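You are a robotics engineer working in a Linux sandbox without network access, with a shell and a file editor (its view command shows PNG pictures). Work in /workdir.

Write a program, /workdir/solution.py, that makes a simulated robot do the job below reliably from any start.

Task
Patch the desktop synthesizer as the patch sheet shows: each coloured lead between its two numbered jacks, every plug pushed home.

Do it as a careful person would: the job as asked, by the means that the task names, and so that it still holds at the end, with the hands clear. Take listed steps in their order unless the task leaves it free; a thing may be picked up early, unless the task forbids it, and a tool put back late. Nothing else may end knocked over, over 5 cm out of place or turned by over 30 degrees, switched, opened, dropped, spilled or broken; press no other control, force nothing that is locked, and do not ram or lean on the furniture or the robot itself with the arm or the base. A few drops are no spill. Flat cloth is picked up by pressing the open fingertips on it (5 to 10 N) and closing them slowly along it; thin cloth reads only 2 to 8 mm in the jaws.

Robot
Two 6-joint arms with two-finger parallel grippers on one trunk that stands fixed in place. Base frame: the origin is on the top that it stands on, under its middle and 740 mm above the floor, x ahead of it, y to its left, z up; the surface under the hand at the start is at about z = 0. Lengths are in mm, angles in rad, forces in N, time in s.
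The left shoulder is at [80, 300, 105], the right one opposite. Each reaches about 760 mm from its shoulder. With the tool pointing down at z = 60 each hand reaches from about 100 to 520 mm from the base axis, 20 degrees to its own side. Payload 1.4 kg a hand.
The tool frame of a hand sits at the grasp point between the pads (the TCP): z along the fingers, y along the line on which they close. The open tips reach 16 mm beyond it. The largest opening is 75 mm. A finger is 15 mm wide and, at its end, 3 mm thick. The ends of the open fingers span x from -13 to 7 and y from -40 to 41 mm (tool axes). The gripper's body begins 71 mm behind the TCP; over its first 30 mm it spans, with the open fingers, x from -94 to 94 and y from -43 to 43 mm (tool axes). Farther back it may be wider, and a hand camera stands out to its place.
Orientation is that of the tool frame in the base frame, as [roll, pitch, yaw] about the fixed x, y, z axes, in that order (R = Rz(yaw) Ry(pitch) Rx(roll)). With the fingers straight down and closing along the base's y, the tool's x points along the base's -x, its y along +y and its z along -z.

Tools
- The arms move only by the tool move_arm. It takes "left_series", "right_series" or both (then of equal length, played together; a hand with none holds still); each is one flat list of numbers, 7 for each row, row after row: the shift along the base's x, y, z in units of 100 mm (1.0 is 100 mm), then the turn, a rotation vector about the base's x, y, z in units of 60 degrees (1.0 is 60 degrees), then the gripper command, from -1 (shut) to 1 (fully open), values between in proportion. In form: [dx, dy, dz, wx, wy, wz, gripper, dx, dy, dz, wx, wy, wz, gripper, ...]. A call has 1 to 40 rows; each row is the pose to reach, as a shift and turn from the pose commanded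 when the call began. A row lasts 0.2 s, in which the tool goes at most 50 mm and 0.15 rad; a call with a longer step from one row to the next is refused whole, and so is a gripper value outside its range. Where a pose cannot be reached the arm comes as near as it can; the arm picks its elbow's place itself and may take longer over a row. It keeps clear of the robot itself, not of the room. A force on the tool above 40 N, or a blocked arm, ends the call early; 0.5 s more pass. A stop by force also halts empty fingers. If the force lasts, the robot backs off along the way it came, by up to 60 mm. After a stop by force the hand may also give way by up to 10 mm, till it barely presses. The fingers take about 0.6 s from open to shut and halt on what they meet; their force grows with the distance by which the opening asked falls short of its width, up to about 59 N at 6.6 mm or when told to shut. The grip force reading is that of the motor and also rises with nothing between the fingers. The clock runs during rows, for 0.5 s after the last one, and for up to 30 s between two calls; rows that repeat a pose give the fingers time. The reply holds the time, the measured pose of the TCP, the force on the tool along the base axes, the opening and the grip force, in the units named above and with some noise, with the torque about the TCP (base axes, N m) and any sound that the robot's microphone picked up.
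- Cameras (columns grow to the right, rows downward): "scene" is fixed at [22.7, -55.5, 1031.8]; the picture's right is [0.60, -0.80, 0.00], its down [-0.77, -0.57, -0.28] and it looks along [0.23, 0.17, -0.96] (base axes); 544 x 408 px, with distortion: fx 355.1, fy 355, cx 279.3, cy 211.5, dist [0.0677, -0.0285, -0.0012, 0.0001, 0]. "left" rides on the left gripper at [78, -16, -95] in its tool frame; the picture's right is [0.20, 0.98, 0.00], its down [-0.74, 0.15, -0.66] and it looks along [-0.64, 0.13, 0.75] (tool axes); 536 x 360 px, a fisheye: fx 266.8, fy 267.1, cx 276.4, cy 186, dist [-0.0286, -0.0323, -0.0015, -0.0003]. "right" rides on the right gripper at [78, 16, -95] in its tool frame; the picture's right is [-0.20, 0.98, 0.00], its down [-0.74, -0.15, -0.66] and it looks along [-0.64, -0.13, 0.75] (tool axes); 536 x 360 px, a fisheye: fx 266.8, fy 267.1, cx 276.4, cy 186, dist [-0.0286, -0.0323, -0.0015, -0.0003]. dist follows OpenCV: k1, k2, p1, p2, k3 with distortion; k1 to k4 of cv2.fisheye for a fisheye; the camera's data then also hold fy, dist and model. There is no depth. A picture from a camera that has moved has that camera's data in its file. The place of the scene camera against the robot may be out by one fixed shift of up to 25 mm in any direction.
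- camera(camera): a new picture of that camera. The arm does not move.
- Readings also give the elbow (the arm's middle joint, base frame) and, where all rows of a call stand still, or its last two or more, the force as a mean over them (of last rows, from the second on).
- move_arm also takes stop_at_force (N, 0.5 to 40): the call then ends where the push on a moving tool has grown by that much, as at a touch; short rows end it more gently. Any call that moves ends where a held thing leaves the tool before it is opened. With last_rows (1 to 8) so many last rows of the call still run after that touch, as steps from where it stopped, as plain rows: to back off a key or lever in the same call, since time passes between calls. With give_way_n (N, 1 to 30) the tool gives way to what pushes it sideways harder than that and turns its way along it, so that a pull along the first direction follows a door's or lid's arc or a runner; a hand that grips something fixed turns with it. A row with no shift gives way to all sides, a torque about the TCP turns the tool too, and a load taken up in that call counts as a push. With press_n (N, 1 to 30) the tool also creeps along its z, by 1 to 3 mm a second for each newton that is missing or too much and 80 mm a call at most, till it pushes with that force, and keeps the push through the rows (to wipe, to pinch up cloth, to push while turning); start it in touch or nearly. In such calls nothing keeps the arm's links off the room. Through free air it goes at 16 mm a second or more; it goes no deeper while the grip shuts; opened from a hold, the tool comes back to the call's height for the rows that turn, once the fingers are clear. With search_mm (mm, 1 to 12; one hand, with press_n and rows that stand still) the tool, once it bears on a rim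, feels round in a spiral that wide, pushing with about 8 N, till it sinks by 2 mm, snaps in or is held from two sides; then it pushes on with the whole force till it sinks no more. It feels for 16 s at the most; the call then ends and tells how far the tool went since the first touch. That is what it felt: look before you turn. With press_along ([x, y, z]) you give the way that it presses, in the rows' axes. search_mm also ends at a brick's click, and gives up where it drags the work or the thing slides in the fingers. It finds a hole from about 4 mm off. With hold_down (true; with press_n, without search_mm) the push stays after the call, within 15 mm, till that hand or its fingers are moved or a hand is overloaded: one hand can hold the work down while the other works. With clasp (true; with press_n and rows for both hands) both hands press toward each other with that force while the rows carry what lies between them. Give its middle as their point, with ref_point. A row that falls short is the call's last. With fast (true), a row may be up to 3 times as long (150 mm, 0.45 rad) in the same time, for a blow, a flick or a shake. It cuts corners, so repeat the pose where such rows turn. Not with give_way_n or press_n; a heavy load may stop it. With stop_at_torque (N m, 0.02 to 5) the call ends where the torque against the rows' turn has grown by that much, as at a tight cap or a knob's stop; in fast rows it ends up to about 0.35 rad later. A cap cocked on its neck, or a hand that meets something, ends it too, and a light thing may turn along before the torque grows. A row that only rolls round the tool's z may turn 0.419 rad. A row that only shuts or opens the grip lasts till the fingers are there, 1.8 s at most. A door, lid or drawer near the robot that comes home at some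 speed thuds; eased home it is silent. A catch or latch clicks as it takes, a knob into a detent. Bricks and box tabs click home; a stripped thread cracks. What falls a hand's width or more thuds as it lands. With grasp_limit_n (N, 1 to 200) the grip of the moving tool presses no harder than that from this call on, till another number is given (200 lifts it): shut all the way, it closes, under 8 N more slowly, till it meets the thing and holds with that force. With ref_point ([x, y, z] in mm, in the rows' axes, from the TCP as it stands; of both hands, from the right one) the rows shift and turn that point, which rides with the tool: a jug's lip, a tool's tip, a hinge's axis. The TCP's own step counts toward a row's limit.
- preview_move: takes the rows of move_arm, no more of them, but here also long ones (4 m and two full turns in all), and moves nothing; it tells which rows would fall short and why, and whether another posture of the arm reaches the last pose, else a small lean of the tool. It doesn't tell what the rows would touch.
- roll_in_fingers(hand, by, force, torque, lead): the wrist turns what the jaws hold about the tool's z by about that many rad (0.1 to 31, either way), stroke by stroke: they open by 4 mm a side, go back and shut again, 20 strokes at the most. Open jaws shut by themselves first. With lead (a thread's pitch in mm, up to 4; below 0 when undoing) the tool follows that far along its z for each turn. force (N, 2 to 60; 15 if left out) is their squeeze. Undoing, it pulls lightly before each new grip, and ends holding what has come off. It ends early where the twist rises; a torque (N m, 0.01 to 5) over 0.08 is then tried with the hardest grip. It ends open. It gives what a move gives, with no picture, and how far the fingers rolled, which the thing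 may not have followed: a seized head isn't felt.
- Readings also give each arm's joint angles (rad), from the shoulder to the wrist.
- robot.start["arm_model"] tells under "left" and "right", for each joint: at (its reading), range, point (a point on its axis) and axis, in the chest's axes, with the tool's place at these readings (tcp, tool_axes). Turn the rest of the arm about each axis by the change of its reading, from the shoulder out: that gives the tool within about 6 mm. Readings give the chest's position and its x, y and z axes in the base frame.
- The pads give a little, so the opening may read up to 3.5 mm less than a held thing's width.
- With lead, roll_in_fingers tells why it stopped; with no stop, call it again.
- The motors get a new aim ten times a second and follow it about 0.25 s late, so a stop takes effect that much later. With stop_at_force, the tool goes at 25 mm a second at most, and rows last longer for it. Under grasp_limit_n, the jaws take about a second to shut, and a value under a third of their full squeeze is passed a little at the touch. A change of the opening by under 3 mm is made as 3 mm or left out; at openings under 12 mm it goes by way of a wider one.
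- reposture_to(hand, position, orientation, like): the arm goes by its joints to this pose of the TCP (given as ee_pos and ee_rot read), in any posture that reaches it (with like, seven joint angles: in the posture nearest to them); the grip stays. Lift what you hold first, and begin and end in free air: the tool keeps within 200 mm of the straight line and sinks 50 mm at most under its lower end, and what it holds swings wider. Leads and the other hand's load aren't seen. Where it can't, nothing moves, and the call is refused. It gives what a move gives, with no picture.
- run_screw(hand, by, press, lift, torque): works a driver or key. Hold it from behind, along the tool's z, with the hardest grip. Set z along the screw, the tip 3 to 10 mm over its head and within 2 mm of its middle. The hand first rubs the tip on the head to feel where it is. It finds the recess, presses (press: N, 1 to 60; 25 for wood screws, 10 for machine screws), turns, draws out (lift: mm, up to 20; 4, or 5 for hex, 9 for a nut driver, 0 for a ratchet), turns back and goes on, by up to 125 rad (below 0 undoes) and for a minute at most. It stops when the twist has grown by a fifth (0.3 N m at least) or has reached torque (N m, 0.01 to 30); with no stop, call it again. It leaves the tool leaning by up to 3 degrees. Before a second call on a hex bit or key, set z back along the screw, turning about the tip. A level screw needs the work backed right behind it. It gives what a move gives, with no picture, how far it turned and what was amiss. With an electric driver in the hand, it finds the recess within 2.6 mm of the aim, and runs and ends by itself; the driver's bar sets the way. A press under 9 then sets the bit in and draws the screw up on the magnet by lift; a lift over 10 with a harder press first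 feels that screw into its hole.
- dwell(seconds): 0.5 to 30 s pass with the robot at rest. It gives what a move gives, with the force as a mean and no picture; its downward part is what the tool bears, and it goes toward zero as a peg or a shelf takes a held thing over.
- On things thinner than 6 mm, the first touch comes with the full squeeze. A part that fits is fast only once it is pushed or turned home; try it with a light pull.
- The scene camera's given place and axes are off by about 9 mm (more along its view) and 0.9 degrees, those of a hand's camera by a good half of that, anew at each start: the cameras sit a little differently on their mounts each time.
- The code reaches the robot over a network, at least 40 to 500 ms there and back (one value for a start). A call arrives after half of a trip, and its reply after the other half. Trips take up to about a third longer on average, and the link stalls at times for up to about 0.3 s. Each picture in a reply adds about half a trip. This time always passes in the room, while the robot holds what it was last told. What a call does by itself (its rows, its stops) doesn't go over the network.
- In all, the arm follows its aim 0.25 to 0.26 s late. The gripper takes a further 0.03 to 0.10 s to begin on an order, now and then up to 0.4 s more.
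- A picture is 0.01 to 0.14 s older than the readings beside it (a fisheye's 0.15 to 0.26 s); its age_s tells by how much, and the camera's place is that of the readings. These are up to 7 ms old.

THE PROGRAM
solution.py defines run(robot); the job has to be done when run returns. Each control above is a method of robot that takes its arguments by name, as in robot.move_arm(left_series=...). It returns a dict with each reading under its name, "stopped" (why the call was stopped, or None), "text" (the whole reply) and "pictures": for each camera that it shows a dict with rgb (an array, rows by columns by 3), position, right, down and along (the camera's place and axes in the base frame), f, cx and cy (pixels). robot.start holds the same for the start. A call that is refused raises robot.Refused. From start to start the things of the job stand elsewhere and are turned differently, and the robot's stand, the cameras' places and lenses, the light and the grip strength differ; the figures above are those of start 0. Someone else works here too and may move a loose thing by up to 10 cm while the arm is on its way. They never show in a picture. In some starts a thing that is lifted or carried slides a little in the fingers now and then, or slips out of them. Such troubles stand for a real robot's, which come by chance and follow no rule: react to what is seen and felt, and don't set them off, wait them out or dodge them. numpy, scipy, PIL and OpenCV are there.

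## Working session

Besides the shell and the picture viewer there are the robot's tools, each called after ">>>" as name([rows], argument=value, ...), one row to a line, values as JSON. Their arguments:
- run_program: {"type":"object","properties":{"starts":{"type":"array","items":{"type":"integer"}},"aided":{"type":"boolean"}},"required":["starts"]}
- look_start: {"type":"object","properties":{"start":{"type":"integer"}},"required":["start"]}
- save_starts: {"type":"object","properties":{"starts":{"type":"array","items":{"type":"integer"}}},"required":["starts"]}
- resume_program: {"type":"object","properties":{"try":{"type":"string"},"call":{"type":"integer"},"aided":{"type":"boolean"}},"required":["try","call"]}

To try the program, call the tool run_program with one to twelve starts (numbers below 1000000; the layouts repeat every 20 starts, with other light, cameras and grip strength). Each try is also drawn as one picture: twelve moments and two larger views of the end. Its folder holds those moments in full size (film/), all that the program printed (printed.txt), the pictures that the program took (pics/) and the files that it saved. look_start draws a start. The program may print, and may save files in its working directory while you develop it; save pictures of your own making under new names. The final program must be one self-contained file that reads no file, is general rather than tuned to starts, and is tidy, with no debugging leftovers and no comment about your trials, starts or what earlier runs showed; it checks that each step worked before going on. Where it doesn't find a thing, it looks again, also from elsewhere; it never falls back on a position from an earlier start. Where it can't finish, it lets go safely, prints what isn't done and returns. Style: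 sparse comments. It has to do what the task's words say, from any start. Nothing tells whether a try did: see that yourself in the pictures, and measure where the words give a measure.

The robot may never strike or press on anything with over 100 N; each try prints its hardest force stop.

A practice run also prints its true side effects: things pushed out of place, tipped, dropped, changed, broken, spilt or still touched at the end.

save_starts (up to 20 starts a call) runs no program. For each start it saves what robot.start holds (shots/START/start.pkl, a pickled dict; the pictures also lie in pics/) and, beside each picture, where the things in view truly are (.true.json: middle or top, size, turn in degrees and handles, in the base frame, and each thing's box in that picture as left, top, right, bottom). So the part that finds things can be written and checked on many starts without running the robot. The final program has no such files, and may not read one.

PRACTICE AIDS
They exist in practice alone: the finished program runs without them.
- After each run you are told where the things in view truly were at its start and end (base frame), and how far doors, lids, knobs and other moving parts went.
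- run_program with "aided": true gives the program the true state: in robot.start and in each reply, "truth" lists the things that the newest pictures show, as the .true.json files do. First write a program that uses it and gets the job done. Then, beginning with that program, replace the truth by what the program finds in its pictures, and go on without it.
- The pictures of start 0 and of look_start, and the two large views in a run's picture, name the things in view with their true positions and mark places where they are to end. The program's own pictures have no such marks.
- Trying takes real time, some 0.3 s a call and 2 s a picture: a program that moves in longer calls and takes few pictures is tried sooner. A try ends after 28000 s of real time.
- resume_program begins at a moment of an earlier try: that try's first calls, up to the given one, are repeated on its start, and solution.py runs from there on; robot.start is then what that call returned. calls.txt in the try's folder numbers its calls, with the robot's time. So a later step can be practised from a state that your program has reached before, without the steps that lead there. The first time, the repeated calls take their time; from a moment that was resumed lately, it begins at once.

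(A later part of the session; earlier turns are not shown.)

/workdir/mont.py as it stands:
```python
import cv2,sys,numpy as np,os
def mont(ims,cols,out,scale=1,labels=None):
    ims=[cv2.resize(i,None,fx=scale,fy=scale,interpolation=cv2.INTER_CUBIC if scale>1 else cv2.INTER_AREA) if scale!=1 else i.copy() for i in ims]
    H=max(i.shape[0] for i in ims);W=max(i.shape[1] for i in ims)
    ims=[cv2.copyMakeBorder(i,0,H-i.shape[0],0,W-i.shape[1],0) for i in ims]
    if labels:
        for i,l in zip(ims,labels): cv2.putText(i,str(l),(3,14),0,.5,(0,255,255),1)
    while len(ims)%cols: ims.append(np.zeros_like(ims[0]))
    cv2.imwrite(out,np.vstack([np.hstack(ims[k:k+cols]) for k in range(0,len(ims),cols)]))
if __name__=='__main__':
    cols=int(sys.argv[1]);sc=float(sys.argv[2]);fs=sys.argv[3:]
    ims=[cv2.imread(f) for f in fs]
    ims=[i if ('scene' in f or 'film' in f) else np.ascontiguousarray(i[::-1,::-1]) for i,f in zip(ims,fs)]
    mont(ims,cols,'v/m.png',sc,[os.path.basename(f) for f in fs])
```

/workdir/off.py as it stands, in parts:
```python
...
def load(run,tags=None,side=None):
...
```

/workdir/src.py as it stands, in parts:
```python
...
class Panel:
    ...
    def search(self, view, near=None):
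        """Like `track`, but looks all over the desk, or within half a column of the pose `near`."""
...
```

>>> run_program(starts=[0,8,10,3,13,5], aided=true)

```text
start 0: the program ran to its end; ended at 1236 s after 1034 calls; force stops 6, the hardest at 44 N; side effects: none; picture: runs/014_start0/film.png
truly, at the start (base frame, mm): red patch lead middle [424.0, 465.0, 11.0]; red patch plug middle [260.0, 475.0, 15.0], turned 90.0 degrees; red patch plug middle [335.0, 449.0, 15.0], turned 90.0 degrees; yellow patch lead middle [424.0, 407.0, 11.0]; yellow patch plug middle [260.0, 417.0, 15.0], turned 90.0 degrees; yellow patch plug middle [335.0, 391.0, 15.0], turned 90.0 degrees; green patch lead middle [424.0, 349.0, 11.0]; green patch plug middle [260.0, 359.0, 15.0], turned 90.0 degrees; green patch plug middle [335.0, 333.0, 15.0], turned 90.0 degrees; blue patch lead middle [424.0, 291.0, 11.0]; blue patch plug middle [260.0, 301.0, 15.0], turned 90.0 degrees; blue patch plug middle [335.0, 275.0, 15.0], turned 90.0 degrees; orange patch lead middle [424.0, -195.0, 11.0]; orange patch plug middle [260.0, -185.0, 15.0], turned 90.0 degrees; orange patch plug middle [335.0, -211.0, 15.0], turned 90.0 degrees; purple patch lead middle [424.0, -265.0, 11.0]
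truly, at the end (base frame, mm): red patch lead middle [387.0, 141.0, 139.0]; red patch plug middle [347.0, 199.0, 56.0], turned 97.0 degrees; red patch plug middle [347.0, 157.0, 56.0], turned 132.0 degrees; yellow patch lead middle [330.0, 98.0, 121.0]; yellow patch plug middle [293.0, 199.0, 56.0], turned 94.0 degrees; yellow patch plug middle [293.0, 115.0, 56.0], turned 145.0 degrees; green patch lead middle [358.0, 243.0, 53.0]; green patch plug middle [293.0, 157.0, 56.0], turned 78.0 degrees; green patch plug middle [288.0, 334.0, 16.0], turned -57.0 degrees; blue patch lead middle [407.0, 47.0, 45.0]; blue patch plug middle [293.0, 73.0, 56.0], turned 90.0 degrees; orange patch lead middle [262.0, -103.0, 47.0]; orange patch plug middle [347.0, -53.0, 56.0], turned 107.0 degrees; orange patch plug middle [327.0, -188.0, 15.0], turned 53.0 degrees; purple patch lead middle [383.0, -122.0, 54.0]; purple patch plug middle [293.0, -53.0, 56.0], turned 108.0 degrees
[0] first 1
[124] IN blue 12 True
[137] SETBACK blue 13 the grasp missed
[165] SETBACK blue 13 the grasp missed
[222] IN orange 7 True
[235] SETBACK orange 14 the grasp missed
[250] SETBACK orange 14 the grasp missed
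[310] IN green 10 True
[416] SETBACK green 5 the pin did not find the hole
[528] SETBACK green 5 the pin did not find the hole
[597] IN purple 15 True
[711] SETBACK purple 3 the pin did not find the hole
[733] SETBACK purple 3 the grasp missed
[834] IN yellow 9 True
[913] IN yellow 11 True
[979] IN white 8 False
[1084] IN white 16 False
[1180] IN red 1 True
[1233] IN red 2 True

start 8: the program ran to its end; ended at 818 s after 599 calls; force stops 0; side effects: none; picture: runs/014_start8/film.png
truly, at the start (base frame, mm): red patch lead middle [374.0, 415.0, 11.0]; red patch plug middle [210.0, 425.0, 15.0], turned 90.0 degrees; red patch plug middle [285.0, 399.0, 15.0], turned 90.0 degrees; yellow patch lead middle [374.0, 357.0, 11.0]; yellow patch plug middle [210.0, 367.0, 15.0], turned 90.0 degrees; yellow patch plug middle [285.0, 341.0, 15.0], turned 90.0 degrees; green patch lead middle [374.0, 299.0, 11.0]; green patch plug middle [210.0, 309.0, 15.0], turned 90.0 degrees; green patch plug middle [285.0, 283.0, 15.0], turned 90.0 degrees; blue patch lead middle [374.0, 241.0, 11.0]; blue patch plug middle [210.0, 251.0, 15.0], turned 90.0 degrees; blue patch plug middle [285.0, 225.0, 15.0], turned 90.0 degrees; orange patch lead middle [374.0, -245.0, 11.0]; orange patch plug middle [210.0, -235.0, 15.0], turned 90.0 degrees; orange patch plug middle [285.0, -261.0, 15.0], turned 90.0 degrees; purple patch lead middle [374.0, -315.0, 11.0]
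truly, at the end (base frame, mm): red patch lead middle [357.0, 148.0, 103.0]; red patch plug middle [297.0, 107.0, 56.0], turned 34.0 degrees; red patch plug middle [297.0, 149.0, 56.0], turned 73.0 degrees; yellow patch lead middle [294.0, 202.0, 54.0]; yellow patch plug middle [199.0, 355.0, 15.0], turned 31.0 degrees; yellow patch plug middle [243.0, 148.0, 56.0], turned 71.0 degrees; green patch lead middle [299.0, 112.0, 82.0]; green patch plug middle [224.0, 255.0, 23.0], turned 30.0 degrees; green patch plug middle [243.0, 106.0, 56.0], turned 87.0 degrees; blue patch lead middle [299.0, 89.0, 88.0]; blue patch plug middle [195.0, 231.0, 25.0], turned 30.0 degrees; blue patch plug middle [243.0, 23.0, 56.0], turned 67.0 degrees; orange patch lead middle [332.0, -130.0, 86.0]; orange patch plug middle [199.0, -225.0, 21.0], turned 79.0 degrees; orange patch plug middle [297.0, -104.0, 56.0], turned 90.0 degrees; purple patch lead middle [291.0, -144.0, 77.0]
[0] first -1
[107] SETBACK blue 12 the plug slipped
[168] IN blue 12 True
[173] SETBACK blue 13 the plug lies out of reach
[177] SETBACK blue 13 the plug lies out of reach
[196] SETBACK white 8 the grasp missed
[216] SETBACK white 8 the grasp missed
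[292] IN white 16 True
[345] IN orange 7 True
[349] SETBACK orange 14 the plug lies out of reach
[354] SETBACK orange 14 the plug lies out of reach
[412] IN green 10 True
[416] SETBACK green 5 the plug lies out of reach
[421] SETBACK green 5 the plug lies out of reach
[478] IN purple 15 True
[492] SETBACK purple 3 the grasp missed
[510] SETBACK purple 3 the grasp missed
[620] IN yellow 9 True
[628] SETBACK yellow 11 the plug is no longer there
[639] SETBACK yellow 11 the plug is no longer there
[752] IN red 1 True
[816] IN red 2 True

start 10: the program ran to its end; ended at 910 s after 673 calls; force stops 2, the hardest at 40 N; side effects: leads right tipped; leads right on the floor; syn white a on the floor; syn white b on the floor; syn green lead is still touched; picture: runs/014_start10/film.png
truly, at the start (base frame, mm): red patch lead middle [374.0, 315.0, 11.0]; red patch plug middle [210.0, 325.0, 15.0], turned 90.0 degrees; red patch plug middle [285.0, 299.0, 15.0], turned 90.0 degrees; yellow patch lead middle [374.0, 257.0, 11.0]; yellow patch plug middle [210.0, 267.0, 15.0], turned 90.0 degrees; yellow patch plug middle [285.0, 241.0, 15.0], turned 90.0 degrees; green patch lead middle [374.0, 199.0, 11.0]; green patch plug middle [210.0, 209.0, 15.0], turned 90.0 degrees; green patch plug middle [285.0, 183.0, 15.0], turned 90.0 degrees; blue patch lead middle [374.0, 141.0, 11.0]; blue patch plug middle [210.0, 151.0, 15.0], turned 90.0 degrees; blue patch plug middle [285.0, 125.0, 15.0], turned 90.0 degrees; orange patch lead middle [374.0, -345.0, 11.0]; orange patch plug middle [210.0, -335.0, 15.0], turned 90.0 degrees; orange patch plug middle [285.0, -361.0, 15.0], turned 90.0 degrees; purple patch lead middle [374.0, -415.0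, 11.0]
truly, at the end (base frame, mm): red patch lead middle [339.0, 195.0, 15.0]; red patch plug middle [199.0, 153.0, 16.0], turned 100.0 degrees; red patch plug middle [278.0, 285.0, 15.0], turned 35.0 degrees; yellow patch lead middle [309.0, 59.0, 18.0]; yellow patch plug middle [243.0, 177.0, 15.0], turned -106.0 degrees; yellow patch plug middle [262.0, 134.0, 18.0], turned -152.0 degrees; green patch lead middle [228.0, -298.0, 140.0]; green patch plug middle [220.0, -173.0, 56.0], turned 83.0 degrees; green patch plug middle [266.0, -303.0, 57.0], turned -147.0 degrees; blue patch lead middle [372.0, 137.0, 15.0]; blue patch plug middle [220.0, 171.0, 20.0], turned -119.0 degrees; blue patch plug middle [288.0, 104.0, 15.0], turned -68.0 degrees; orange patch lead middle [292.0, -514.0, 20.0]; orange patch plug middle [262.0, -386.0, 56.0], turned 97.0 degrees; purple patch lead middle [267.0, -260.0, 89.0]; purple patch plug middle [207.0, -383.0, 56.0], turned 84.0 degrees
[0] first 1
[96] SETBACK blue 12 the jack is out of reach
[116] SETBACK blue 12 the grasp missed
[132] SETBACK blue 13 the grasp missed
[147] SETBACK blue 13 the grasp missed
[197] IN orange 7 True
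[209] SETBACK orange 14 the grasp missed
[223] SETBACK orange 14 the grasp missed
[277] IN green 10 True
[337] IN green 5 True
[391] IN purple 15 True
[487] IN purple 3 True
[520] SETBACK yellow 9 the panel is hidden
[577] SETBACK yellow 9 the plug would not stand up
[619] SETBACK yellow 11 the panel is hidden
[658] SETBACK yellow 11 the panel is hidden
[679] SETBACK white 8 the plug is no longer there
[696] SETBACK white 8 the grasp missed
[713] SETBACK white 16 the grasp missed
[730] SETBACK white 16 the grasp missed
[766] SETBACK red 1 the panel is hidden
[803] SETBACK red 1 the panel is hidden
[861] SETBACK red 2 the plug would not stand up
[900] SETBACK red 2 the panel is hidden

start 3: the program ran to its end; ended at 954 s after 626 calls; force stops 2, the hardest at 40 N; side effects: none; picture: runs/014_start3/film.png
truly, at the start (base frame, mm): red patch lead middle [374.0, 365.0, 11.0]; red patch plug middle [210.0, 375.0, 15.0], turned 90.0 degrees; red patch plug middle [285.0, 349.0, 15.0], turned 90.0 degrees; yellow patch lead middle [374.0, 307.0, 11.0]; yellow patch plug middle [210.0, 317.0, 15.0], turned 90.0 degrees; yellow patch plug middle [285.0, 291.0, 15.0], turned 90.0 degrees; green patch lead middle [374.0, 249.0, 11.0]; green patch plug middle [210.0, 259.0, 15.0], turned 90.0 degrees; green patch plug middle [285.0, 233.0, 15.0], turned 90.0 degrees; blue patch lead middle [374.0, 191.0, 11.0]; blue patch plug middle [210.0, 201.0, 15.0], turned 90.0 degrees; blue patch plug middle [285.0, 175.0, 15.0], turned 90.0 degrees; orange patch lead middle [374.0, -295.0, 11.0]; orange patch plug middle [210.0, -285.0, 15.0], turned 90.0 degrees; orange patch plug middle [285.0, -311.0, 15.0], turned 90.0 degrees; purple patch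 lead middle [374.0, -365.0, 11.0]
truly, at the end (base frame, mm): red patch lead middle [363.0, 86.0, 100.0]; red patch plug middle [297.0, 57.0, 56.0], turned 53.0 degrees; red patch plug middle [297.0, 99.0, 56.0], turned 89.0 degrees; yellow patch lead middle [296.0, 155.0, 56.0]; yellow patch plug middle [200.0, 307.0, 15.0], turned 32.0 degrees; yellow patch plug middle [243.0, 99.0, 56.0], turned 69.0 degrees; green patch lead middle [315.0, 104.0, 61.0]; green patch plug middle [220.0, 228.0, 16.0], turned 61.0 degrees; green patch plug middle [243.0, 57.0, 56.0], turned 68.0 degrees; blue patch lead middle [288.0, 7.0, 90.0]; blue patch plug middle [212.0, 170.0, 28.0], turned 2.0 degrees; blue patch plug middle [243.0, -69.0, 56.0], turned 67.0 degrees; orange patch lead middle [328.0, -161.0, 80.0]; orange patch plug middle [199.0, -245.0, 19.0], turned 75.0 degrees; orange patch plug middle [297.0, -153.0, 56.0], turned 105.0 degrees; purple patch lead middle [298.0, -186.0, 82.0]
[0] first -1
[97] SETBACK blue 12 the grasp missed
[134] SETBACK blue 12 the plug slipped
[200] IN blue 13 True
[333] SETBACK orange 7 the pin did not find the hole
[405] IN orange 7 True
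[410] SETBACK orange 14 the plug lies out of reach
[415] SETBACK orange 14 the plug lies out of reach
[474] IN green 10 True
[478] SETBACK green 5 the plug lies out of reach
[483] SETBACK green 5 the plug lies out of reach
[550] IN purple 15 True
[565] SETBACK purple 3 the grasp missed
[588] SETBACK purple 3 the grasp missed
[669] IN yellow 9 True
[678] SETBACK yellow 11 the plug is no longer there
[690] SETBACK yellow 11 the plug is no longer there
[758] IN white 8 False
[776] SETBACK white 16 the grasp missed
[796] SETBACK white 16 the grasp missed
[886] IN red 1 True
[950] IN red 2 True

start 13: the program ran to its end; ended at 889 s after 588 calls; force stops 1, the hardest at 40 N; side effects: none; picture: runs/014_start13/film.png
truly, at the start (base frame, mm): red patch lead middle [374.0, 515.0, 11.0]; red patch plug middle [210.0, 525.0, 15.0], turned 90.0 degrees; red patch plug middle [285.0, 499.0, 15.0], turned 90.0 degrees; yellow patch lead middle [374.0, 457.0, 11.0]; yellow patch plug middle [210.0, 467.0, 15.0], turned 90.0 degrees; yellow patch plug middle [285.0, 441.0, 15.0], turned 90.0 degrees; green patch lead middle [374.0, 399.0, 11.0]; green patch plug middle [210.0, 409.0, 15.0], turned 90.0 degrees; green patch plug middle [285.0, 383.0, 15.0], turned 90.0 degrees; blue patch lead middle [374.0, 341.0, 11.0]; blue patch plug middle [210.0, 351.0, 15.0], turned 90.0 degrees; blue patch plug middle [285.0, 325.0, 15.0], turned 90.0 degrees; orange patch lead middle [370.0, -170.0, 11.0]; orange patch plug middle [206.0, -162.0, 15.0], turned 91.0 degrees; orange patch plug middle [281.0, -187.0, 15.0], turned 91.0 degrees; purple patch lead middle [371.0, -240.0, 11.0]
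truly, at the end (base frame, mm): red patch lead middle [362.0, 252.0, 107.0]; red patch plug middle [297.0, 207.0, 56.0], turned 80.0 degrees; red patch plug middle [297.0, 249.0, 56.0], turned 103.0 degrees; yellow patch lead middle [301.0, 293.0, 57.0]; yellow patch plug middle [209.0, 442.0, 15.0], turned 32.0 degrees; yellow patch plug middle [243.0, 249.0, 56.0], turned 84.0 degrees; green patch lead middle [304.0, 266.0, 62.0]; green patch plug middle [192.0, 397.0, 16.0], turned 51.0 degrees; green patch plug middle [243.0, 207.0, 56.0], turned 95.0 degrees; blue patch lead middle [349.0, 209.0, 99.0]; blue patch plug middle [243.0, 123.0, 56.0], turned 93.0 degrees; blue patch plug middle [294.0, 301.0, 17.0], turned -130.0 degrees; orange patch lead middle [325.0, 12.0, 75.0]; orange patch plug middle [226.0, -118.0, 27.0], turned 49.0 degrees; orange patch plug middle [297.0, -3.0, 56.0], turned 110.0 degrees; purple patch lead middle [301.0, -19.0, 79.0]
[0] first -1
[147] IN blue 12 True
[152] SETBACK blue 13 the plug lies out of reach
[157] SETBACK blue 13 the plug lies out of reach
[217] IN orange 7 True
[227] SETBACK orange 14 the plug is no longer there
[250] SETBACK orange 14 the grasp missed
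[319] IN green 10 True
[334] SETBACK green 5 the grasp missed
[351] SETBACK green 5 the grasp missed
[425] IN purple 15 True
[434] SETBACK purple 3 the plug is no longer there
[452] SETBACK purple 3 the grasp missed
[521] IN yellow 9 True
[526] SETBACK yellow 11 the plug lies out of reach
[530] SETBACK yellow 11 the plug lies out of reach
[651] IN red 1 True
[769] IN red 2 True
[846] IN white 8 True
[859] SETBACK white 16 the plug is no longer there
[881] SETBACK white 16 the grasp missed

start 5: the program ran to its end; ended at 1017 s after 751 calls; force stops 1, the hardest at 40 N; side effects: none; picture: runs/014_start5/film.png
truly, at the start (base frame, mm): red patch lead middle [424.0, 415.0, 11.0]; red patch plug middle [260.0, 425.0, 15.0], turned 90.0 degrees; red patch plug middle [335.0, 399.0, 15.0], turned 90.0 degrees; yellow patch lead middle [424.0, 357.0, 11.0]; yellow patch plug middle [260.0, 367.0, 15.0], turned 90.0 degrees; yellow patch plug middle [335.0, 341.0, 15.0], turned 90.0 degrees; green patch lead middle [424.0, 299.0, 11.0]; green patch plug middle [260.0, 309.0, 15.0], turned 90.0 degrees; green patch plug middle [335.0, 283.0, 15.0], turned 90.0 degrees; blue patch lead middle [424.0, 241.0, 11.0]; blue patch plug middle [260.0, 251.0, 15.0], turned 90.0 degrees; blue patch plug middle [335.0, 225.0, 15.0], turned 90.0 degrees; orange patch lead middle [424.0, -245.0, 11.0]; orange patch plug middle [260.0, -235.0, 15.0], turned 90.0 degrees; orange patch plug middle [335.0, -261.0, 15.0], turned 90.0 degrees; purple patch lead middle [424.0, -315.0, 11.0]
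truly, at the end (base frame, mm): red patch lead middle [378.0, 240.0, 26.0]; red patch plug middle [242.0, 278.0, 16.0], turned 72.0 degrees; red patch plug middle [285.0, 282.0, 15.0], turned 69.0 degrees; yellow patch lead middle [367.0, 260.0, 11.0]; yellow patch plug middle [246.0, 381.0, 15.0], turned 48.0 degrees; yellow patch plug middle [276.0, 260.0, 15.0], turned 84.0 degrees; green patch lead middle [346.0, 163.0, 81.0]; green patch plug middle [214.0, 256.0, 16.0], turned 65.0 degrees; green patch plug middle [289.0, 124.0, 56.0], turned 83.0 degrees; blue patch lead middle [331.0, 77.0, 101.0]; blue patch plug middle [240.0, 212.0, 27.0], turned 22.0 degrees; blue patch plug middle [279.0, 40.0, 56.0], turned 62.0 degrees; orange patch lead middle [340.0, -174.0, 48.0]; orange patch plug middle [220.0, -175.0, 7.0], turned -86.0 degrees; orange patch plug middle [318.0, -91.0, 56.0], turned 97.0 degrees; purple patch lead middle [345.0, -90.0, 76.0]
[0] first -1
[104] SETBACK blue 12 the plug slipped
[162] IN blue 12 True
[170] SETBACK blue 13 the plug is no longer there
[180] SETBACK blue 13 the plug is no longer there
[239] IN orange 7 True
[247] SETBACK orange 14 the plug is no longer there
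[257] SETBACK orange 14 the plug is no longer there
[348] IN green 10 True
[361] SETBACK green 5 the grasp missed
[375] SETBACK green 5 the grasp missed
[433] IN purple 15 True
[446] SETBACK purple 3 the grasp missed
[484] SETBACK purple 3 the panel is hidden
[543] SETBACK yellow 9 the plug would not stand up
[602] SETBACK yellow 9 the plug would not stand up
[663] SETBACK yellow 11 the plug would not stand up
[723] SETBACK yellow 11 the plug would not stand up
[765] SETBACK white 8 the panel is hidden
[786] SETBACK white 8 the grasp missed
[807] SETBACK white 16 the grasp missed
[828] SETBACK white 16 the grasp missed
[884] SETBACK red 1 the plug would not stand up
[943] SETBACK red 1 the plug would not stand up
[986] SETBACK red 2 the panel is hidden
[1008] SETBACK red 2 the grasp missed
```

```bash
cd /workdir; cat > sc.py <<'E'
# sc.py RUN cols scale sel... : scene pictures, rectified to a top view (x up, y left)
import sys,pickle,glob,numpy as np,cv2
from mont import mont
run=sys.argv[1]; cols=int(sys.argv[2]); sc=float(sys.argv[3]); sel=sys.argv[4:]
ims=[];lab=[]
for rd in sorted(glob.glob(f'runs/{run}')):
    L=[(int(l.split()[2]),l.split()[-1]) for l in open(rd+'/log.txt') if '   pic ' in l and l.split()[3]=='s']
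    if sel:
        out=[]
        for a in sel:
            if ':' in a: out+=L[slice(*[int(v) if v else None for v in a.split(':')])]
            elif a.lstrip('-').isdigit(): out.append(L[int(a)])
            else: out+=[x for x in L if x[1].startswith(a)]
        L=sorted(set(out))
    for i,tag in L:
        p=pickle.load(open(f'{rd}/d/{i:03d}.pkl','rb'))['pic']
        xs=np.arange(600,90,-1/sc); ys=np.arange(580,-540,-1/sc)
        P=np.stack([*np.meshgrid(xs,ys,indexing='ij'),np.full((len(xs),len(ys)),30.)],-1)-p['position']
        R=np.array([p['right'],p['down'],p['along']]); c=P@R.T; u=c[...,:2]/c[...,2:]; r2=(u**2).sum(-1,keepdims=True); k=p['dist']
        px=(u*(1+k[0]*r2+k[1]*r2**2)*[p['f'],p['fy']]+[p['cx'],p['cy']]).astype(np.float32)
        ims.append(cv2.remap(np.ascontiguousarray(p['rgb'][:,:,::-1]),px,None,cv2.INTER_CUBIC)); lab.append(f"{rd.split('start')[1]}:{i} {tag}")
mont(ims,cols,'v/m.png',1,lab)
E
python sc.py 014_start0 3 0.55 blue orange green purple yellow white red
```

```text
(no output)
```

View /workdir/v/m.png

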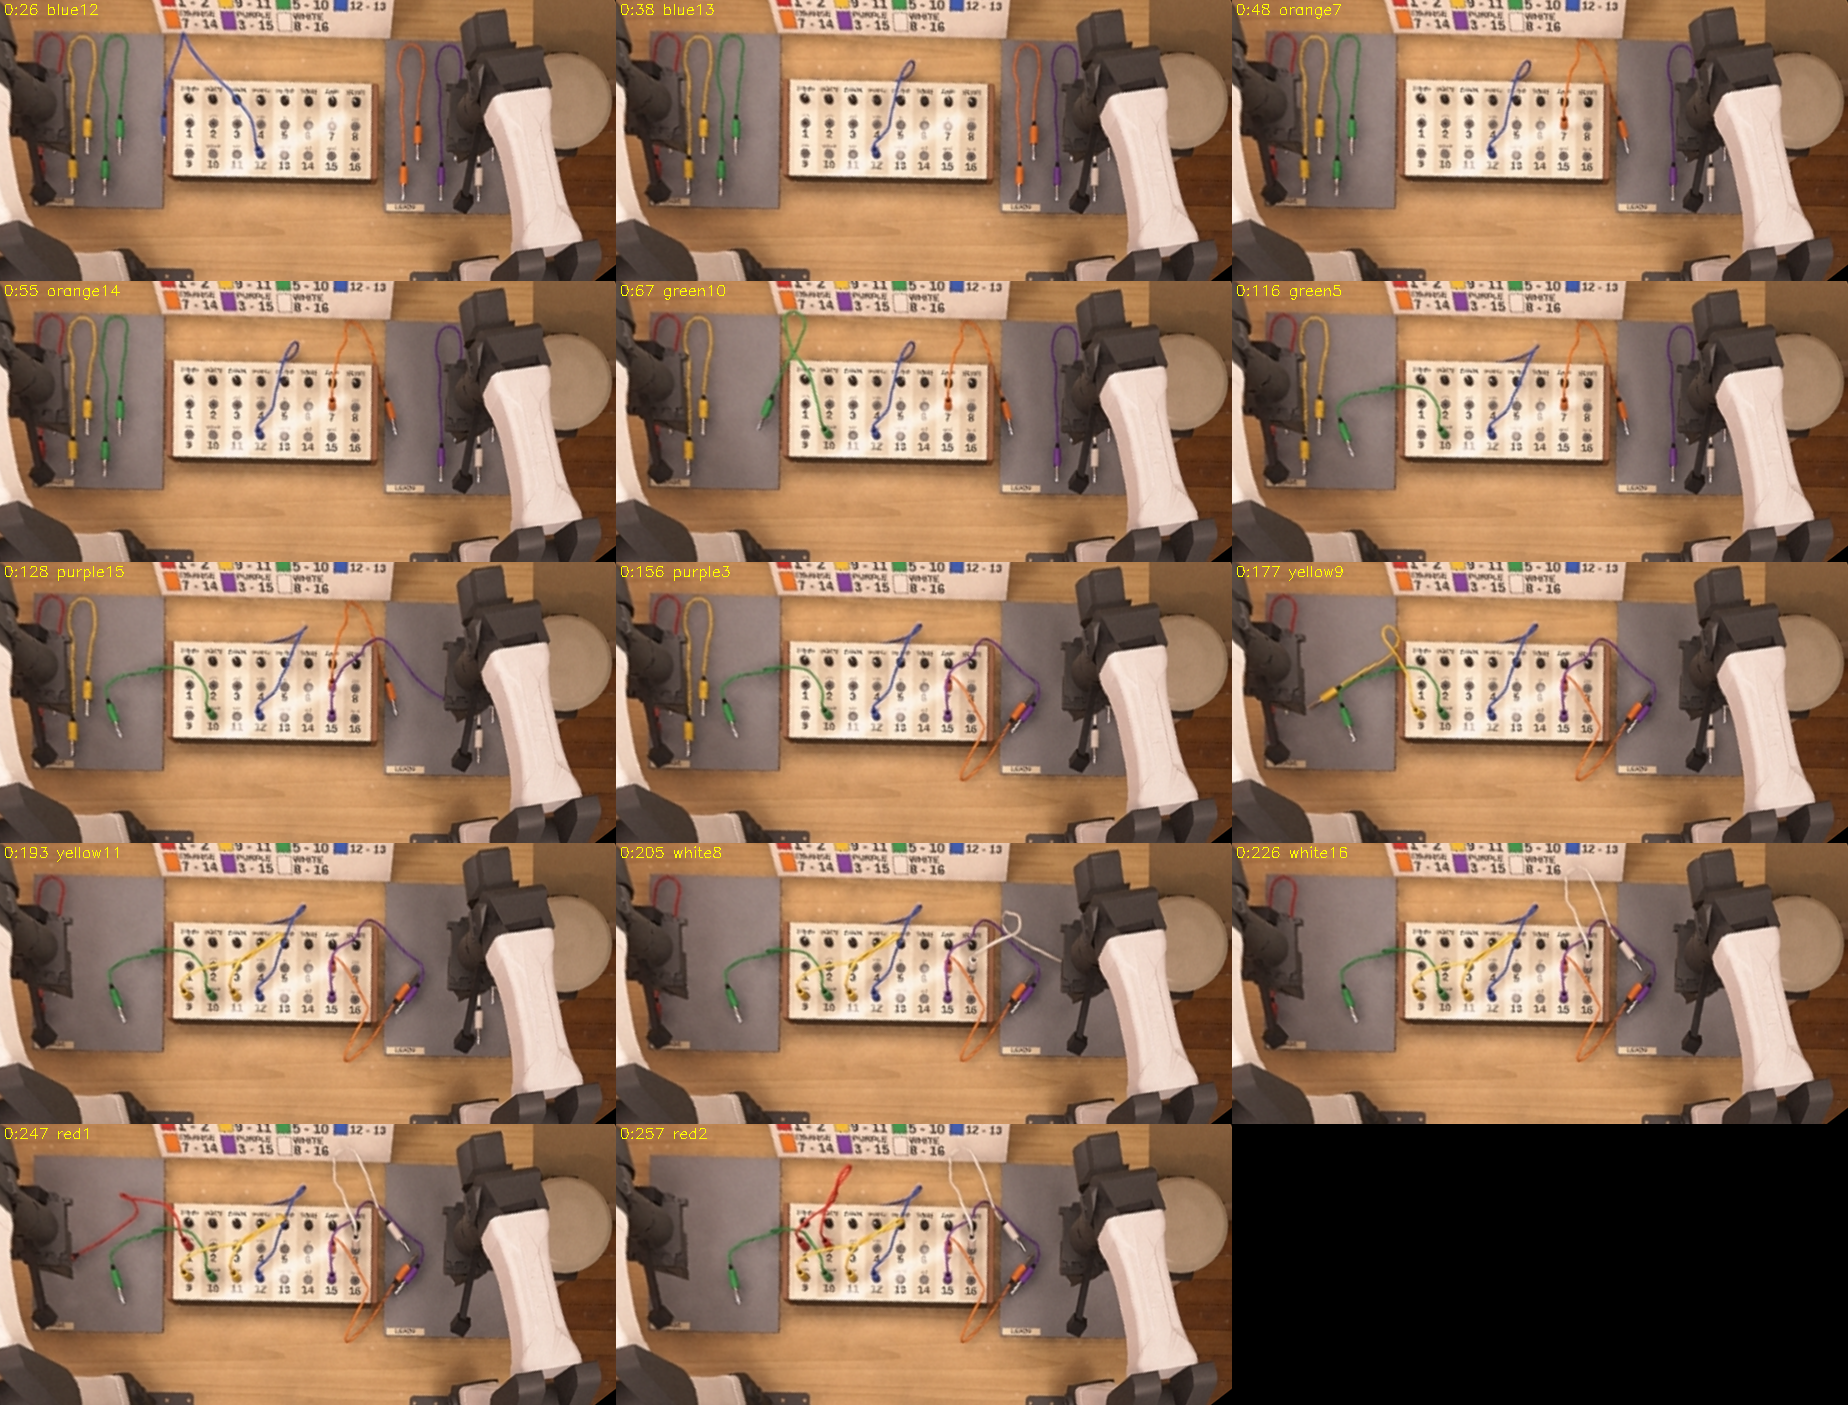

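```bash
cd /workdir && ls -la --time-style=full-iso runs/014_start0 | head -20; for s in 0 8 10 3 13 5; do ls -la --time-style=full-iso runs/014_start$s/d | sed -n '4p;$p' | awk '{print $7,$9}' | tr '\n' ' '; ls -la --time-style=full-iso runs/014_start$s/film.png | awk '{print $7}'; done; nproc; python - <<'E'
import os,re,glob,numpy as np
for s in (0,8):
    L=[(int(m[2]),float(m[1]),m[3]) for m in (re.match(r'\[(.*?)\]    pic (\d+) (.*)',l) for l in open(f'/workdir/runs/014_start{s}/log.txt')) if m]
    t0=os.path.getmtime(f'/workdir/runs/014_start{s}/d/000.pkl')
    print([(n,int(t),int(os.path.getmtime(f'/workdir/runs/014_start{s}/d/{n:03d}.pkl')-t0)) for n,t,_ in L[::14]])
E
```

```text
total 2092
drwxr-xr-x  5 agent agent    4096 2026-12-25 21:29:23.609560132 +0000 .
drwxr-xr-x 36 agent agent    4096 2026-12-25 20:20:45.629745065 +0000 ..
-rw-r--r--  1 agent agent   21308 1970-01-01 00:00:00.000000000 +0000 calls.txt
drwxr-xr-x  2 agent agent   12288 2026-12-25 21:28:15.089563209 +0000 d
drwxr-xr-x  2 agent agent    4096 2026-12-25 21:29:23.481560137 +0000 film
-rw-r--r--  1 agent agent 1575310 1970-01-01 00:00:00.000000000 +0000 film.png
-rw-r--r--  1 agent agent  155937 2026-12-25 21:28:15.094436139 +0000 log.txt
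-rw-r--r--  1 agent agent  260703 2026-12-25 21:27:19.704285566 +0000 marks.pkl
drwxr-xr-x  2 agent agent   20480 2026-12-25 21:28:15.079634465 +0000 pics
-rw-r--r--  1 agent agent     598 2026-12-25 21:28:08.787771041 +0000 printed.txt
-rw-r--r--  1 agent agent   52948 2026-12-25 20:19:43.948204966 +0000 solution.py
-rw-r--r--  1 agent agent     522 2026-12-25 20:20:41.321745259 +0000 tips_left.pkl
-rw-r--r--  1 agent agent     522 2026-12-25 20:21:47.402573418 +0000 tips_right.pkl
20:19:58.986652573 000.pkl 21:28:15.094436139 257.pkl 00:00:00.000000000
20:19:57.220152905 000.pkl 20:59:19.901642210 164.pkl 00:00:00.000000000
20:20:59.709371290 000.pkl 21:13:11.648042975 185.pkl 00:00:00.000000000
20:19:59.948645620 000.pkl 21:04:09.105303054 167.pkl 00:00:00.000000000
20:19:59.082771717 000.pkl 21:01:25.272321536 164.pkl 00:00:00.000000000
20:20:58.550032785 000.pkl 21:06:43.993263400 204.pkl 00:00:00.000000000
2
[(0, 8, 0), (14, 64, 107), (28, 131, 316), (42, 188, 492), (56, 257, 704), (70, 324, 916), (84, 387, 1151), (98, 459, 1398), (112, 515, 1641), (126, 588, 1853), (140, 660, 2054), (154, 727, 2267), (168, 797, 2437), (182, 865, 2622), (196, 928, 2800), (210, 1011, 3133), (224, 1068, 3394), (238, 1144, 3698), (252, 1211, 3979)]
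[(0, 9, 0), (14, 67, 111), (28, 145, 319), (42, 210, 504), (56, 294, 775), (70, 353, 950), (84, 421, 1112), (98, 486, 1334), (112, 561, 1546), (126, 628, 1750), (140, 691, 1917), (154, 760, 2186)]
```

```bash
cd /workdir; ls runs/014_start0/film | head -20; python -c "
from PIL import Image; import glob
for f in sorted(glob.glob('runs/014_start0/film/*'))[:2]+['runs/014_start0/film.png']: print(f,Image.open(f).size)"; grep -v -E 'dot |track' runs/014_start0/log.txt | sed -n '/PICK orange 14/,/SETBACK/p' | cut -c1-170 | head -12;  grep -v -E 'dot |track' runs/014_start10/log.txt | grep -n -E 'stopped|heard|reach|slid|left the' | cut -c1-250 | head -20
```

```text
00_0s.png
01_57s.png
02_109s.png
03_194s.png
04_271s.png
05_406s.png
06_528s.png
07_633s.png
08_733s.png
09_917s.png
10_1087s.png
11_1236s.png
runs/014_start0/film/00_0s.png (640, 400)
runs/014_start0/film/01_57s.png (640, 400)
runs/014_start0/film.png (1280, 1000)
[226.1] PICK orange 14 [  33.2 -212.2  -33.9] 15
[229.6]    mv r [ 346.4 -153.2   64.8] lag [ 0.4  0.4 -0.3  0.3 -0.3 -0.2] F [-5.  -2.2 -0.6] w 30.10 stops so far: 1, the hardest at 40 N
[229.6]    pic 50 r near
[229.6]    near [ 341.5 -155.     9. ] [-1.  -0.3  0.1] 2.63 cross [ 338.9 -154.9   17.8] 0.74
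[231.5]    mv r [ 343.  -157.9   48.2] lag [ 0.6  1.   0.8 -1.5 -0.7  0. ] F [4.4 0.9 6.8] w 29.70 stops so far: 1, the hardest at 40 N
[233.5]    mv r [ 343.3 -157.9   44.7] lag [ 0.7  2.3  2.9 -4.6 -0.9  0.6] F [ 5.2 -0.7 15.1] w 29.70 stops so far: 1, the hardest at 40 N
[233.5]    down 4 [-0.3 -4.1 19.9]
[235.2]    mv r [ 341.1 -156.1   34.7] lag [ 0.5  2.1  0.9 -2.3 -0.5  0.6] F [ 0.  -1.8  8.2] w 0.00 stops so far: 1, the hardest at 40 N
[235.2] SETBACK orange 14 the grasp missed
[241.0] PICK orange 14 [  33.2 -213.7  -33.9] 15
[244.3]    mv r [ 344.2 -155.1   60.9] lag [ 0.4  0.8 -1.8  1.4 -0.3 -0.3] F [-4.5 -2.2 -1.5] w 30.10 stops so far: 1, the hardest at 40 N
[244.3]    pic 53 r near
107:[81.9]    held slant 59.62 side -0.07 reach 15.67 pad [-0.9 -0.1 10.7] tip [38.5 -0.1 33.8] score 1.92
119:[96.0]    held slant 9.82 side 0.17 reach 16.37 pad [-1.   0.2 10.1] tip [ 6.9  0.4 55.8] score 1.50
120:[96.0] SETBACK blue 12 the jack is out of reach
205:[164.1]    held slant 62.81 side -0.73 reach 18.06 pad [-0.3  0.2  9.7] tip [42.4 -0.4 31.6] score 2.24
217:[178.8]    held slant 4.50 side 0.60 reach 16.62 pad [-1.6 -0.3 10.1] tip [ 2.1  0.2 56.6] score 1.74
220:[182.9]    held slant 4.32 side -0.31 reach 17.39 pad [-1.8  0.2 10.1] tip [ 1.8 -0.  57.4] score 2.05
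233:[192.7]    mv r [ 301.4 -203.5   81.3] lag [-0.1  2.6  2.5 -2.1  0.2 -0.3] F [-1.1  0.8 15.2] w 12.90 heard: snap
256:[209.0]    mv r [ 311.3 -315.2   51.5] lag [ 0.4  3.1  2.9 -7.1 -2.   0.6] F [0.3 0.3 1. ] w 0.00 stops so far: 1, the hardest at 40 N stopped in row 1 (right hand): the force on the tool passed its limit at 40 N (the readings are from after the 
276:[223.3]    mv r [ 311.2 -321.1   52.6] lag [ 1.1  3.8  2.7 -7.  -3.2  1.1] F [-1.5 -0.6 -0.4] w 16.40 stops so far: 2, the hardest at 40 N stopped in row 1 (right hand): the force on the tool passed its limit at 40 N (the readings are from after 
302:[244.7]    held slant 61.95 side -0.30 reach 17.65 pad [-0.5  0.1 10.1] tip [41.5 -0.1 32.5] score 1.87
314:[259.2]    held slant 11.78 side 0.31 reach 20.91 pad [-0.8 -0.  10.1] tip [ 9.6  0.2 59.9] score 1.74
317:[263.6]    held slant 12.80 side 0.57 reach 16.79 pad [-2.6  0.  10.5] tip [ 7.7  0.5 56.1] score 2.50
329:[272.5]    mv l [250.9   7.4  73.5] lag [ 0.   3.1  3.5  0.  -0.1  0.5] F [-2.1  2.  13.9] w 12.90 heard: snap stops so far: 2, the hardest at 40 N
352:[290.6]    held slant 69.46 side 0.05 reach 18.68 pad [-0.8 -0.3 10.8] tip [44.8 -0.2 27.8] score 1.84
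364:[305.9]    held slant 25.78 side 0.75 reach 18.34 pad [-1.7 -0.3 10.6] tip [19.3  0.4 54.1] score 2.03
367:[310.3]    held slant 25.58 side 1.58 reach 17.90 pad [-1.1 -0.9 10.3] tip [19.6  0.4 53.5] score 2.49
400:[332.4]    mv l [ 296.3 -111.1   66.4] lag [-0.6  8.1  6.7  6.3 -3.5  0.8] F [-0.4 -2.3 27. ] w 12.90 heard: snap stops so far: 2, the hardest at 40 N
424:[351.4]    held slant 56.57 side -0.21 reach 17.44 pad [-0.6 -0.1 10.2] tip [39.  -0.3 36.3] score 2.03
436:[365.8]    held slant 12.98 side -0.47 reach 16.32 pad [-2.1  0.5 10.4] tip [ 8.3  0.1 55.5] score 1.93
439:[370.0]    held slant 13.10 side -0.55 reach 15.95 pad [-2.   0.6 10.4] tip [ 8.4  0.1 55.1] score 2.28
```

View /workdir/runs/014_start0/film.png

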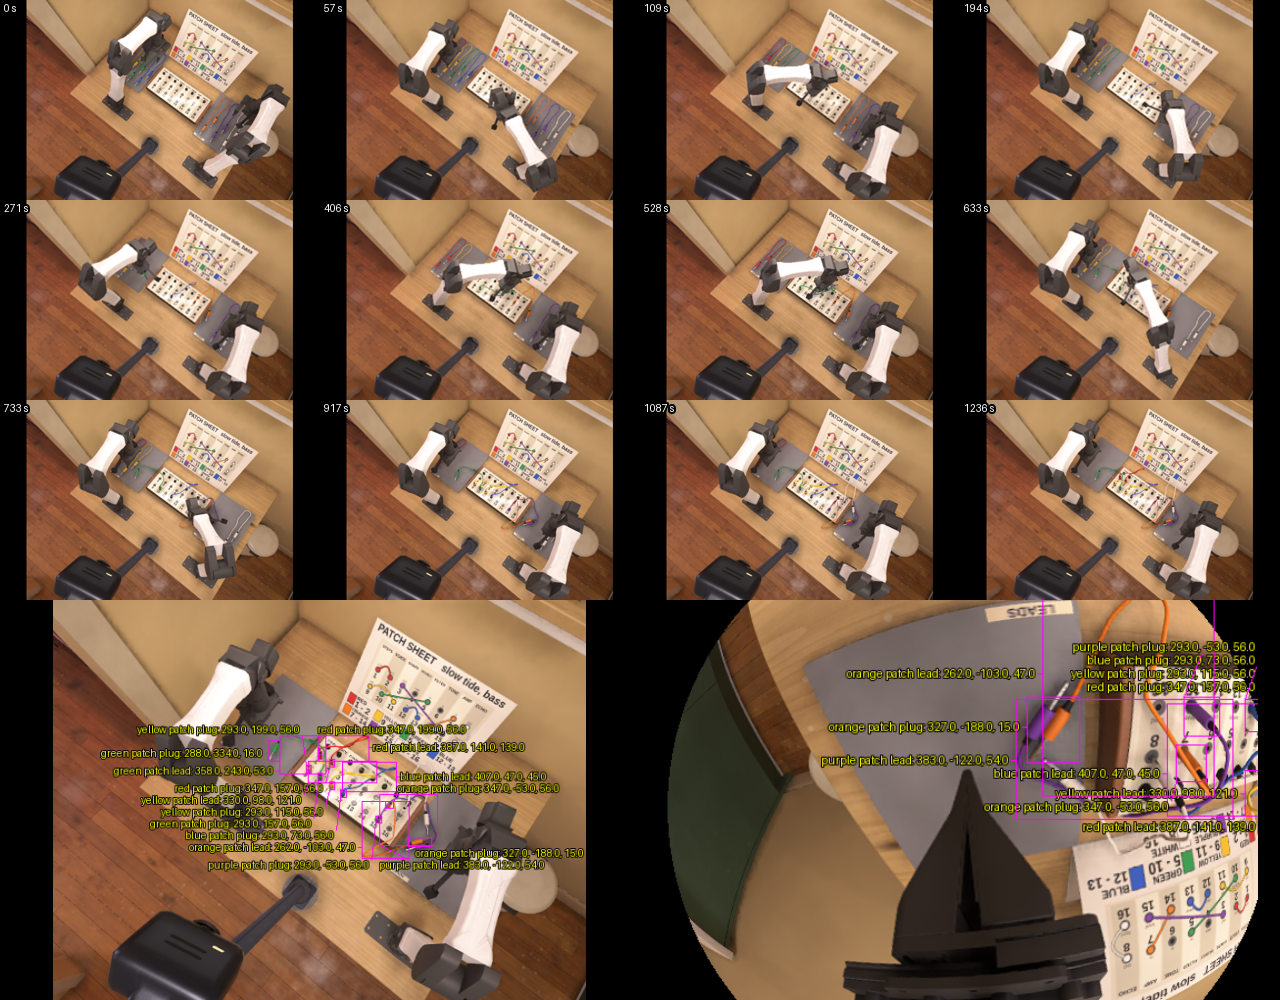

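```bash
cd /workdir && python - <<'E'
import pickle,glob,numpy as np,re
np.set_printoptions(precision=0,suppress=True)
for s in (10,5):
    last={}
    for f in sorted(glob.glob(f'runs/014_start{s}/d/*.pkl')):
        d=pickle.load(open(f,'rb'))
        if d['side']=='scene' or d['panel'] is None: continue
        p=np.r_[d['panel'][:3,3],np.degrees(np.arctan2(d['panel'][1,0],d['panel'][0,0]))]
        if d['side'] not in last or np.abs(p-last[d['side']]).max()>5:
            print(s,f[-7:-4],int(d['t']),d['side'],d['tag'],p); last[d['side']]=p
E
python sc.py '014_start[15]*' 4 0.42 purple yellow9; python - <<'E'
E
```

```text
10 001 12 left cal [281. -97.  50.   3.]
10 002 15 left cal [ 283. -106.   50.    1.]
10 003 18 left cal [ 286. -100.   50.    1.]
10 005 26 left cal [ 281. -101.   50.   -1.]
10 008 41 right cal [277. -95.  50.  -2.]
10 011 52 right cal [ 276. -100.   50.   -1.]
5 002 14 left cal [326.   1.  50.   4.]
5 003 17 left cal [309.  -4.  50.  -1.]
5 004 20 left cal [308.   2.  50.  -1.]
5 007 31 left cal [302.   2.  50.  -0.]
5 010 48 right cal [326.  10.  50.   4.]
5 011 51 right cal [337.   4.  50.  -3.]
5 012 54 right cal [328.   6.  50.  -1.]
5 017 69 right mat [323.   6.  50.   0.]
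```

View /workdir/v/m.png

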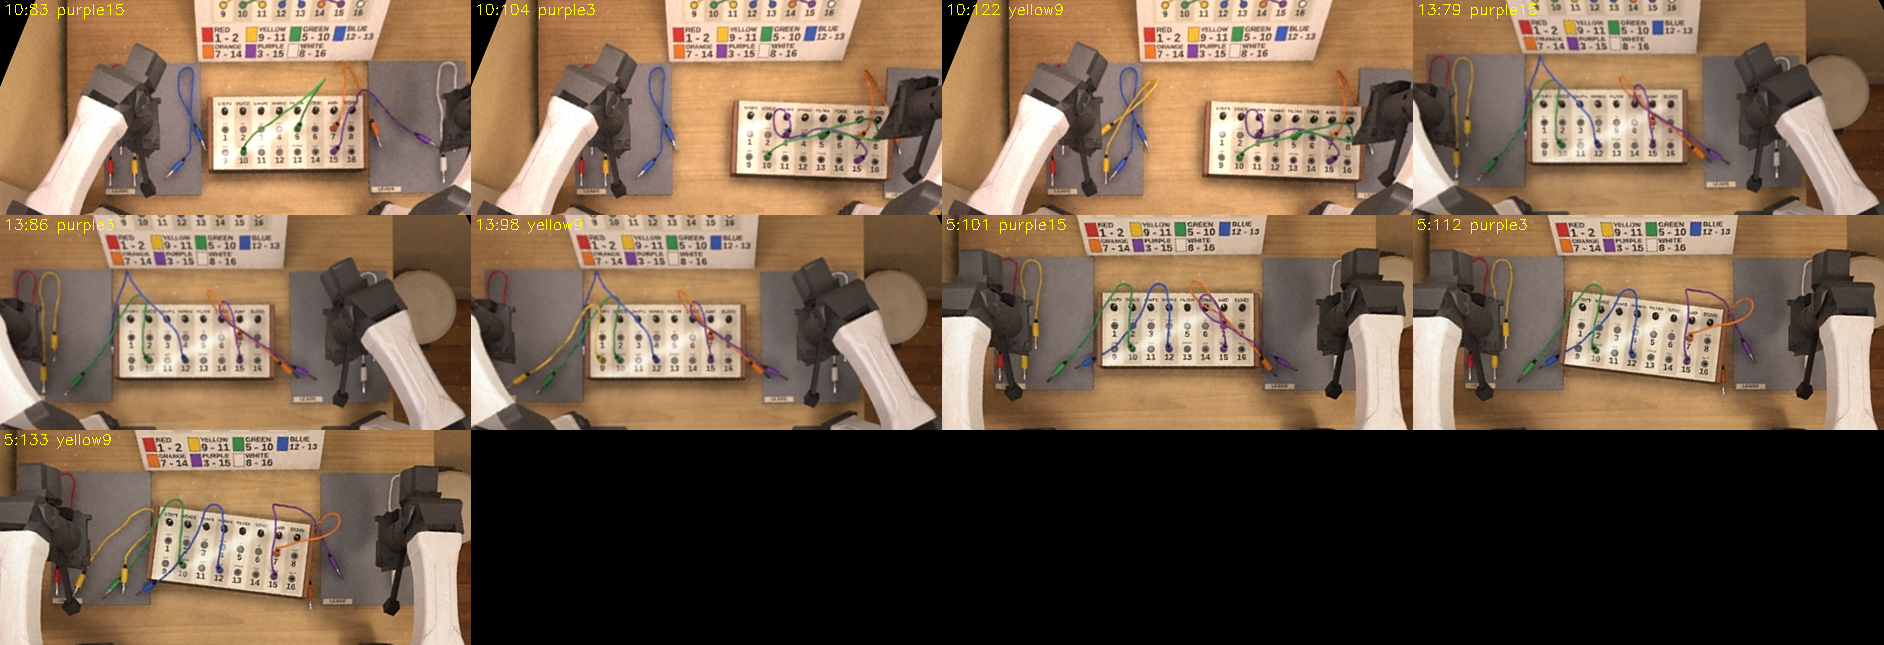

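```bash
cd /workdir && cat > /tmp/st.py <<'E'
import glob,re,sys
for rd in sorted(glob.glob(f'/workdir/runs/{sys.argv[1]}')):
    out=[];cur=''
    for l in open(rd+'/log.txt'):
        if 'PICK' in l: cur=' '.join(l.split()[2:4])+':'
        m=re.search(r'held slant (\S+)',l)
        if m: cur+=' s%d'%float(m[1])
        m=re.search(r'landed \S+ \d+ \[(.*?)\]',l)
        if m: v=list(map(float,m[1].split())); cur+=' (%.0f,%.0f,%.0f)'%tuple(v)
        if '   push' in l: cur+='p'
        if ' IN ' in l or 'SETBACK' in l:
            if '(' in cur: out.append(cur+' '+l.split()[-1][:1])
            cur=''
    print(rd[-7:],' | '.join(out))
E
python /tmp/st.py '014_start[083]'; grep -E 'pic .* (show|land)' runs/014_start0/log.txt | awk '{printf "%s:%s ",$3,$5}'
```

```text
_start0 blue 12: s59 s9 s8 (-0,0,-9)pppp T | orange 7: s58 s7 s13 (0,-1,-10)pppp T | green 10: s57 s13 s13 (0,-0,3) (-1,1,-8)ppppp T | green 5: s54 s13 s8 (0,1,-2) (-0,-0,-3) (-3,-1,-2) (-4,-0,-0) s10 (-1,-0,-3) (-3,-0,0) (-3,-0,0) (-3,-0,-0) h | green 5: s58 s13 s13 (1,1,5) (1,0,-3) (1,0,2) (-3,0,0) s7 (-0,2,-2) (0,-0,-6) (-3,-0,2) (-2,-0,-2) h | purple 15: s58 s12 s12 (-2,1,-1) (-0,-1,-9)ppp T | purple 3: s54 s22 s22 (-2,-0,-6) (-8,-1,-0) (-8,-1,-0) (-9,-1,-0) s20 (8,-0,2) (11,4,0) (12,8,-0) (9,3,-0) h | yellow 9: s63 s9 s12 (-1,0,-7) (-6,-0,0) (-6,-0,0) (-6,-0,-0) s13 (-0,-1,3) (-1,1,-8)ppppp T | yellow 11: s62 s8 s10 (-2,0,-6) (-3,-1,9) (3,-0,0) (-0,0,-8)ppppppp T | white 8: s62 s21 s21 (1,0,6) (0,-2,-9)pppppppp F | white 16: s65 s27 s16 (1,0,5) (0,-1,-7) (-3,-1,6) (-1,-2,-6) s16 (2,-0,7) (0,-2,-7)pppppppp F | red 1: s63 s13 s14 (-2,-0,-6) (-7,-1,-0) (-7,-1,0) (-7,-1,0) s14 (1,-1,3) (0,0,-9)pppp T | red 2: s62 s6 s7 (-1,1,-8)ppp T
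_start3 blue 13: s59 s11 s13 (-0,0,-9)ppp T | orange 7: s60 s14 s9 (-1,-1,-7) (-6,-1,-0) (-6,-1,0) (-6,-1,0) s8 (-2,-1,-6) (-6,-0,-0) (-5,-0,0) (-5,-0,0) h | orange 7: s60 s3 s3 (1,-1,-11)ppppp T | green 10: s57 s10 s10 (-1,1,-10)ppp T | purple 15: s60 s9 s9 (-1,-1,-8)ppppppp T | yellow 9: s59 s13 s13 (3,1,2) (-0,1,-8)pppppp T | white 8: s65 s9 s5 (1,-0,-9)pppppppp F | red 1: s58 s11 s11 (-4,0,1) (-3,2,-0) (-0,1,-9)pppp T | red 2: s60 s12 s11 (1,1,-10)pppppp T
_start8 blue 12: s56 s5 s10 (-0,0,-9)pppp T | white 16: s56 s19 s12 (1,0,3) (-1,-2,-9)ppppppp T | orange 7: s58 s20 s9 (-1,-1,-8)ppp T | green 10: s56 s12 s13 (-1,1,-8)ppp T | purple 15: s57 s8 s12 (0,-1,-10)pppp T | yellow 9: s62 s11 s10 (-2,1,-6) (-6,1,0) (-6,1,0) (-6,1,0) s10 (-0,-1,3) (-1,1,-7)ppppp T | red 1: s59 s12 s12 (-2,0,-6) (-6,0,-0) (-6,-0,-0) (-6,-0,0) s16 (1,0,5) (-2,1,-9)pppppp T | red 2: s61 s10 s11 (1,0,5) (0,1,-9)ppp T
22:show 24:land 44:show 46:land 61:show 63:land 65:land 73:show 75:land 77:land 79:land 81:land 82:show 84:land 86:land 88:land 90:land 97:show 99:land 101:land 103:land 105:land 106:show 108:land 110:land 112:land 114:land 122:show 124:land 126:land 134:show 136:land 138:land 140:land 142:land 143:show 145:land 147:land 149:land 151:land 162:show 164:land 166:land 168:land 170:land 171:show 173:land 175:land 183:show 185:land 187:land 189:land 191:land 199:show 201:land 203:land 211:show 213:land 215:land 217:land 219:land 220:show 222:land 224:land 232:show 234:land 236:land 238:land 240:land 241:show 243:land 245:land 253:show 255:land 
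```

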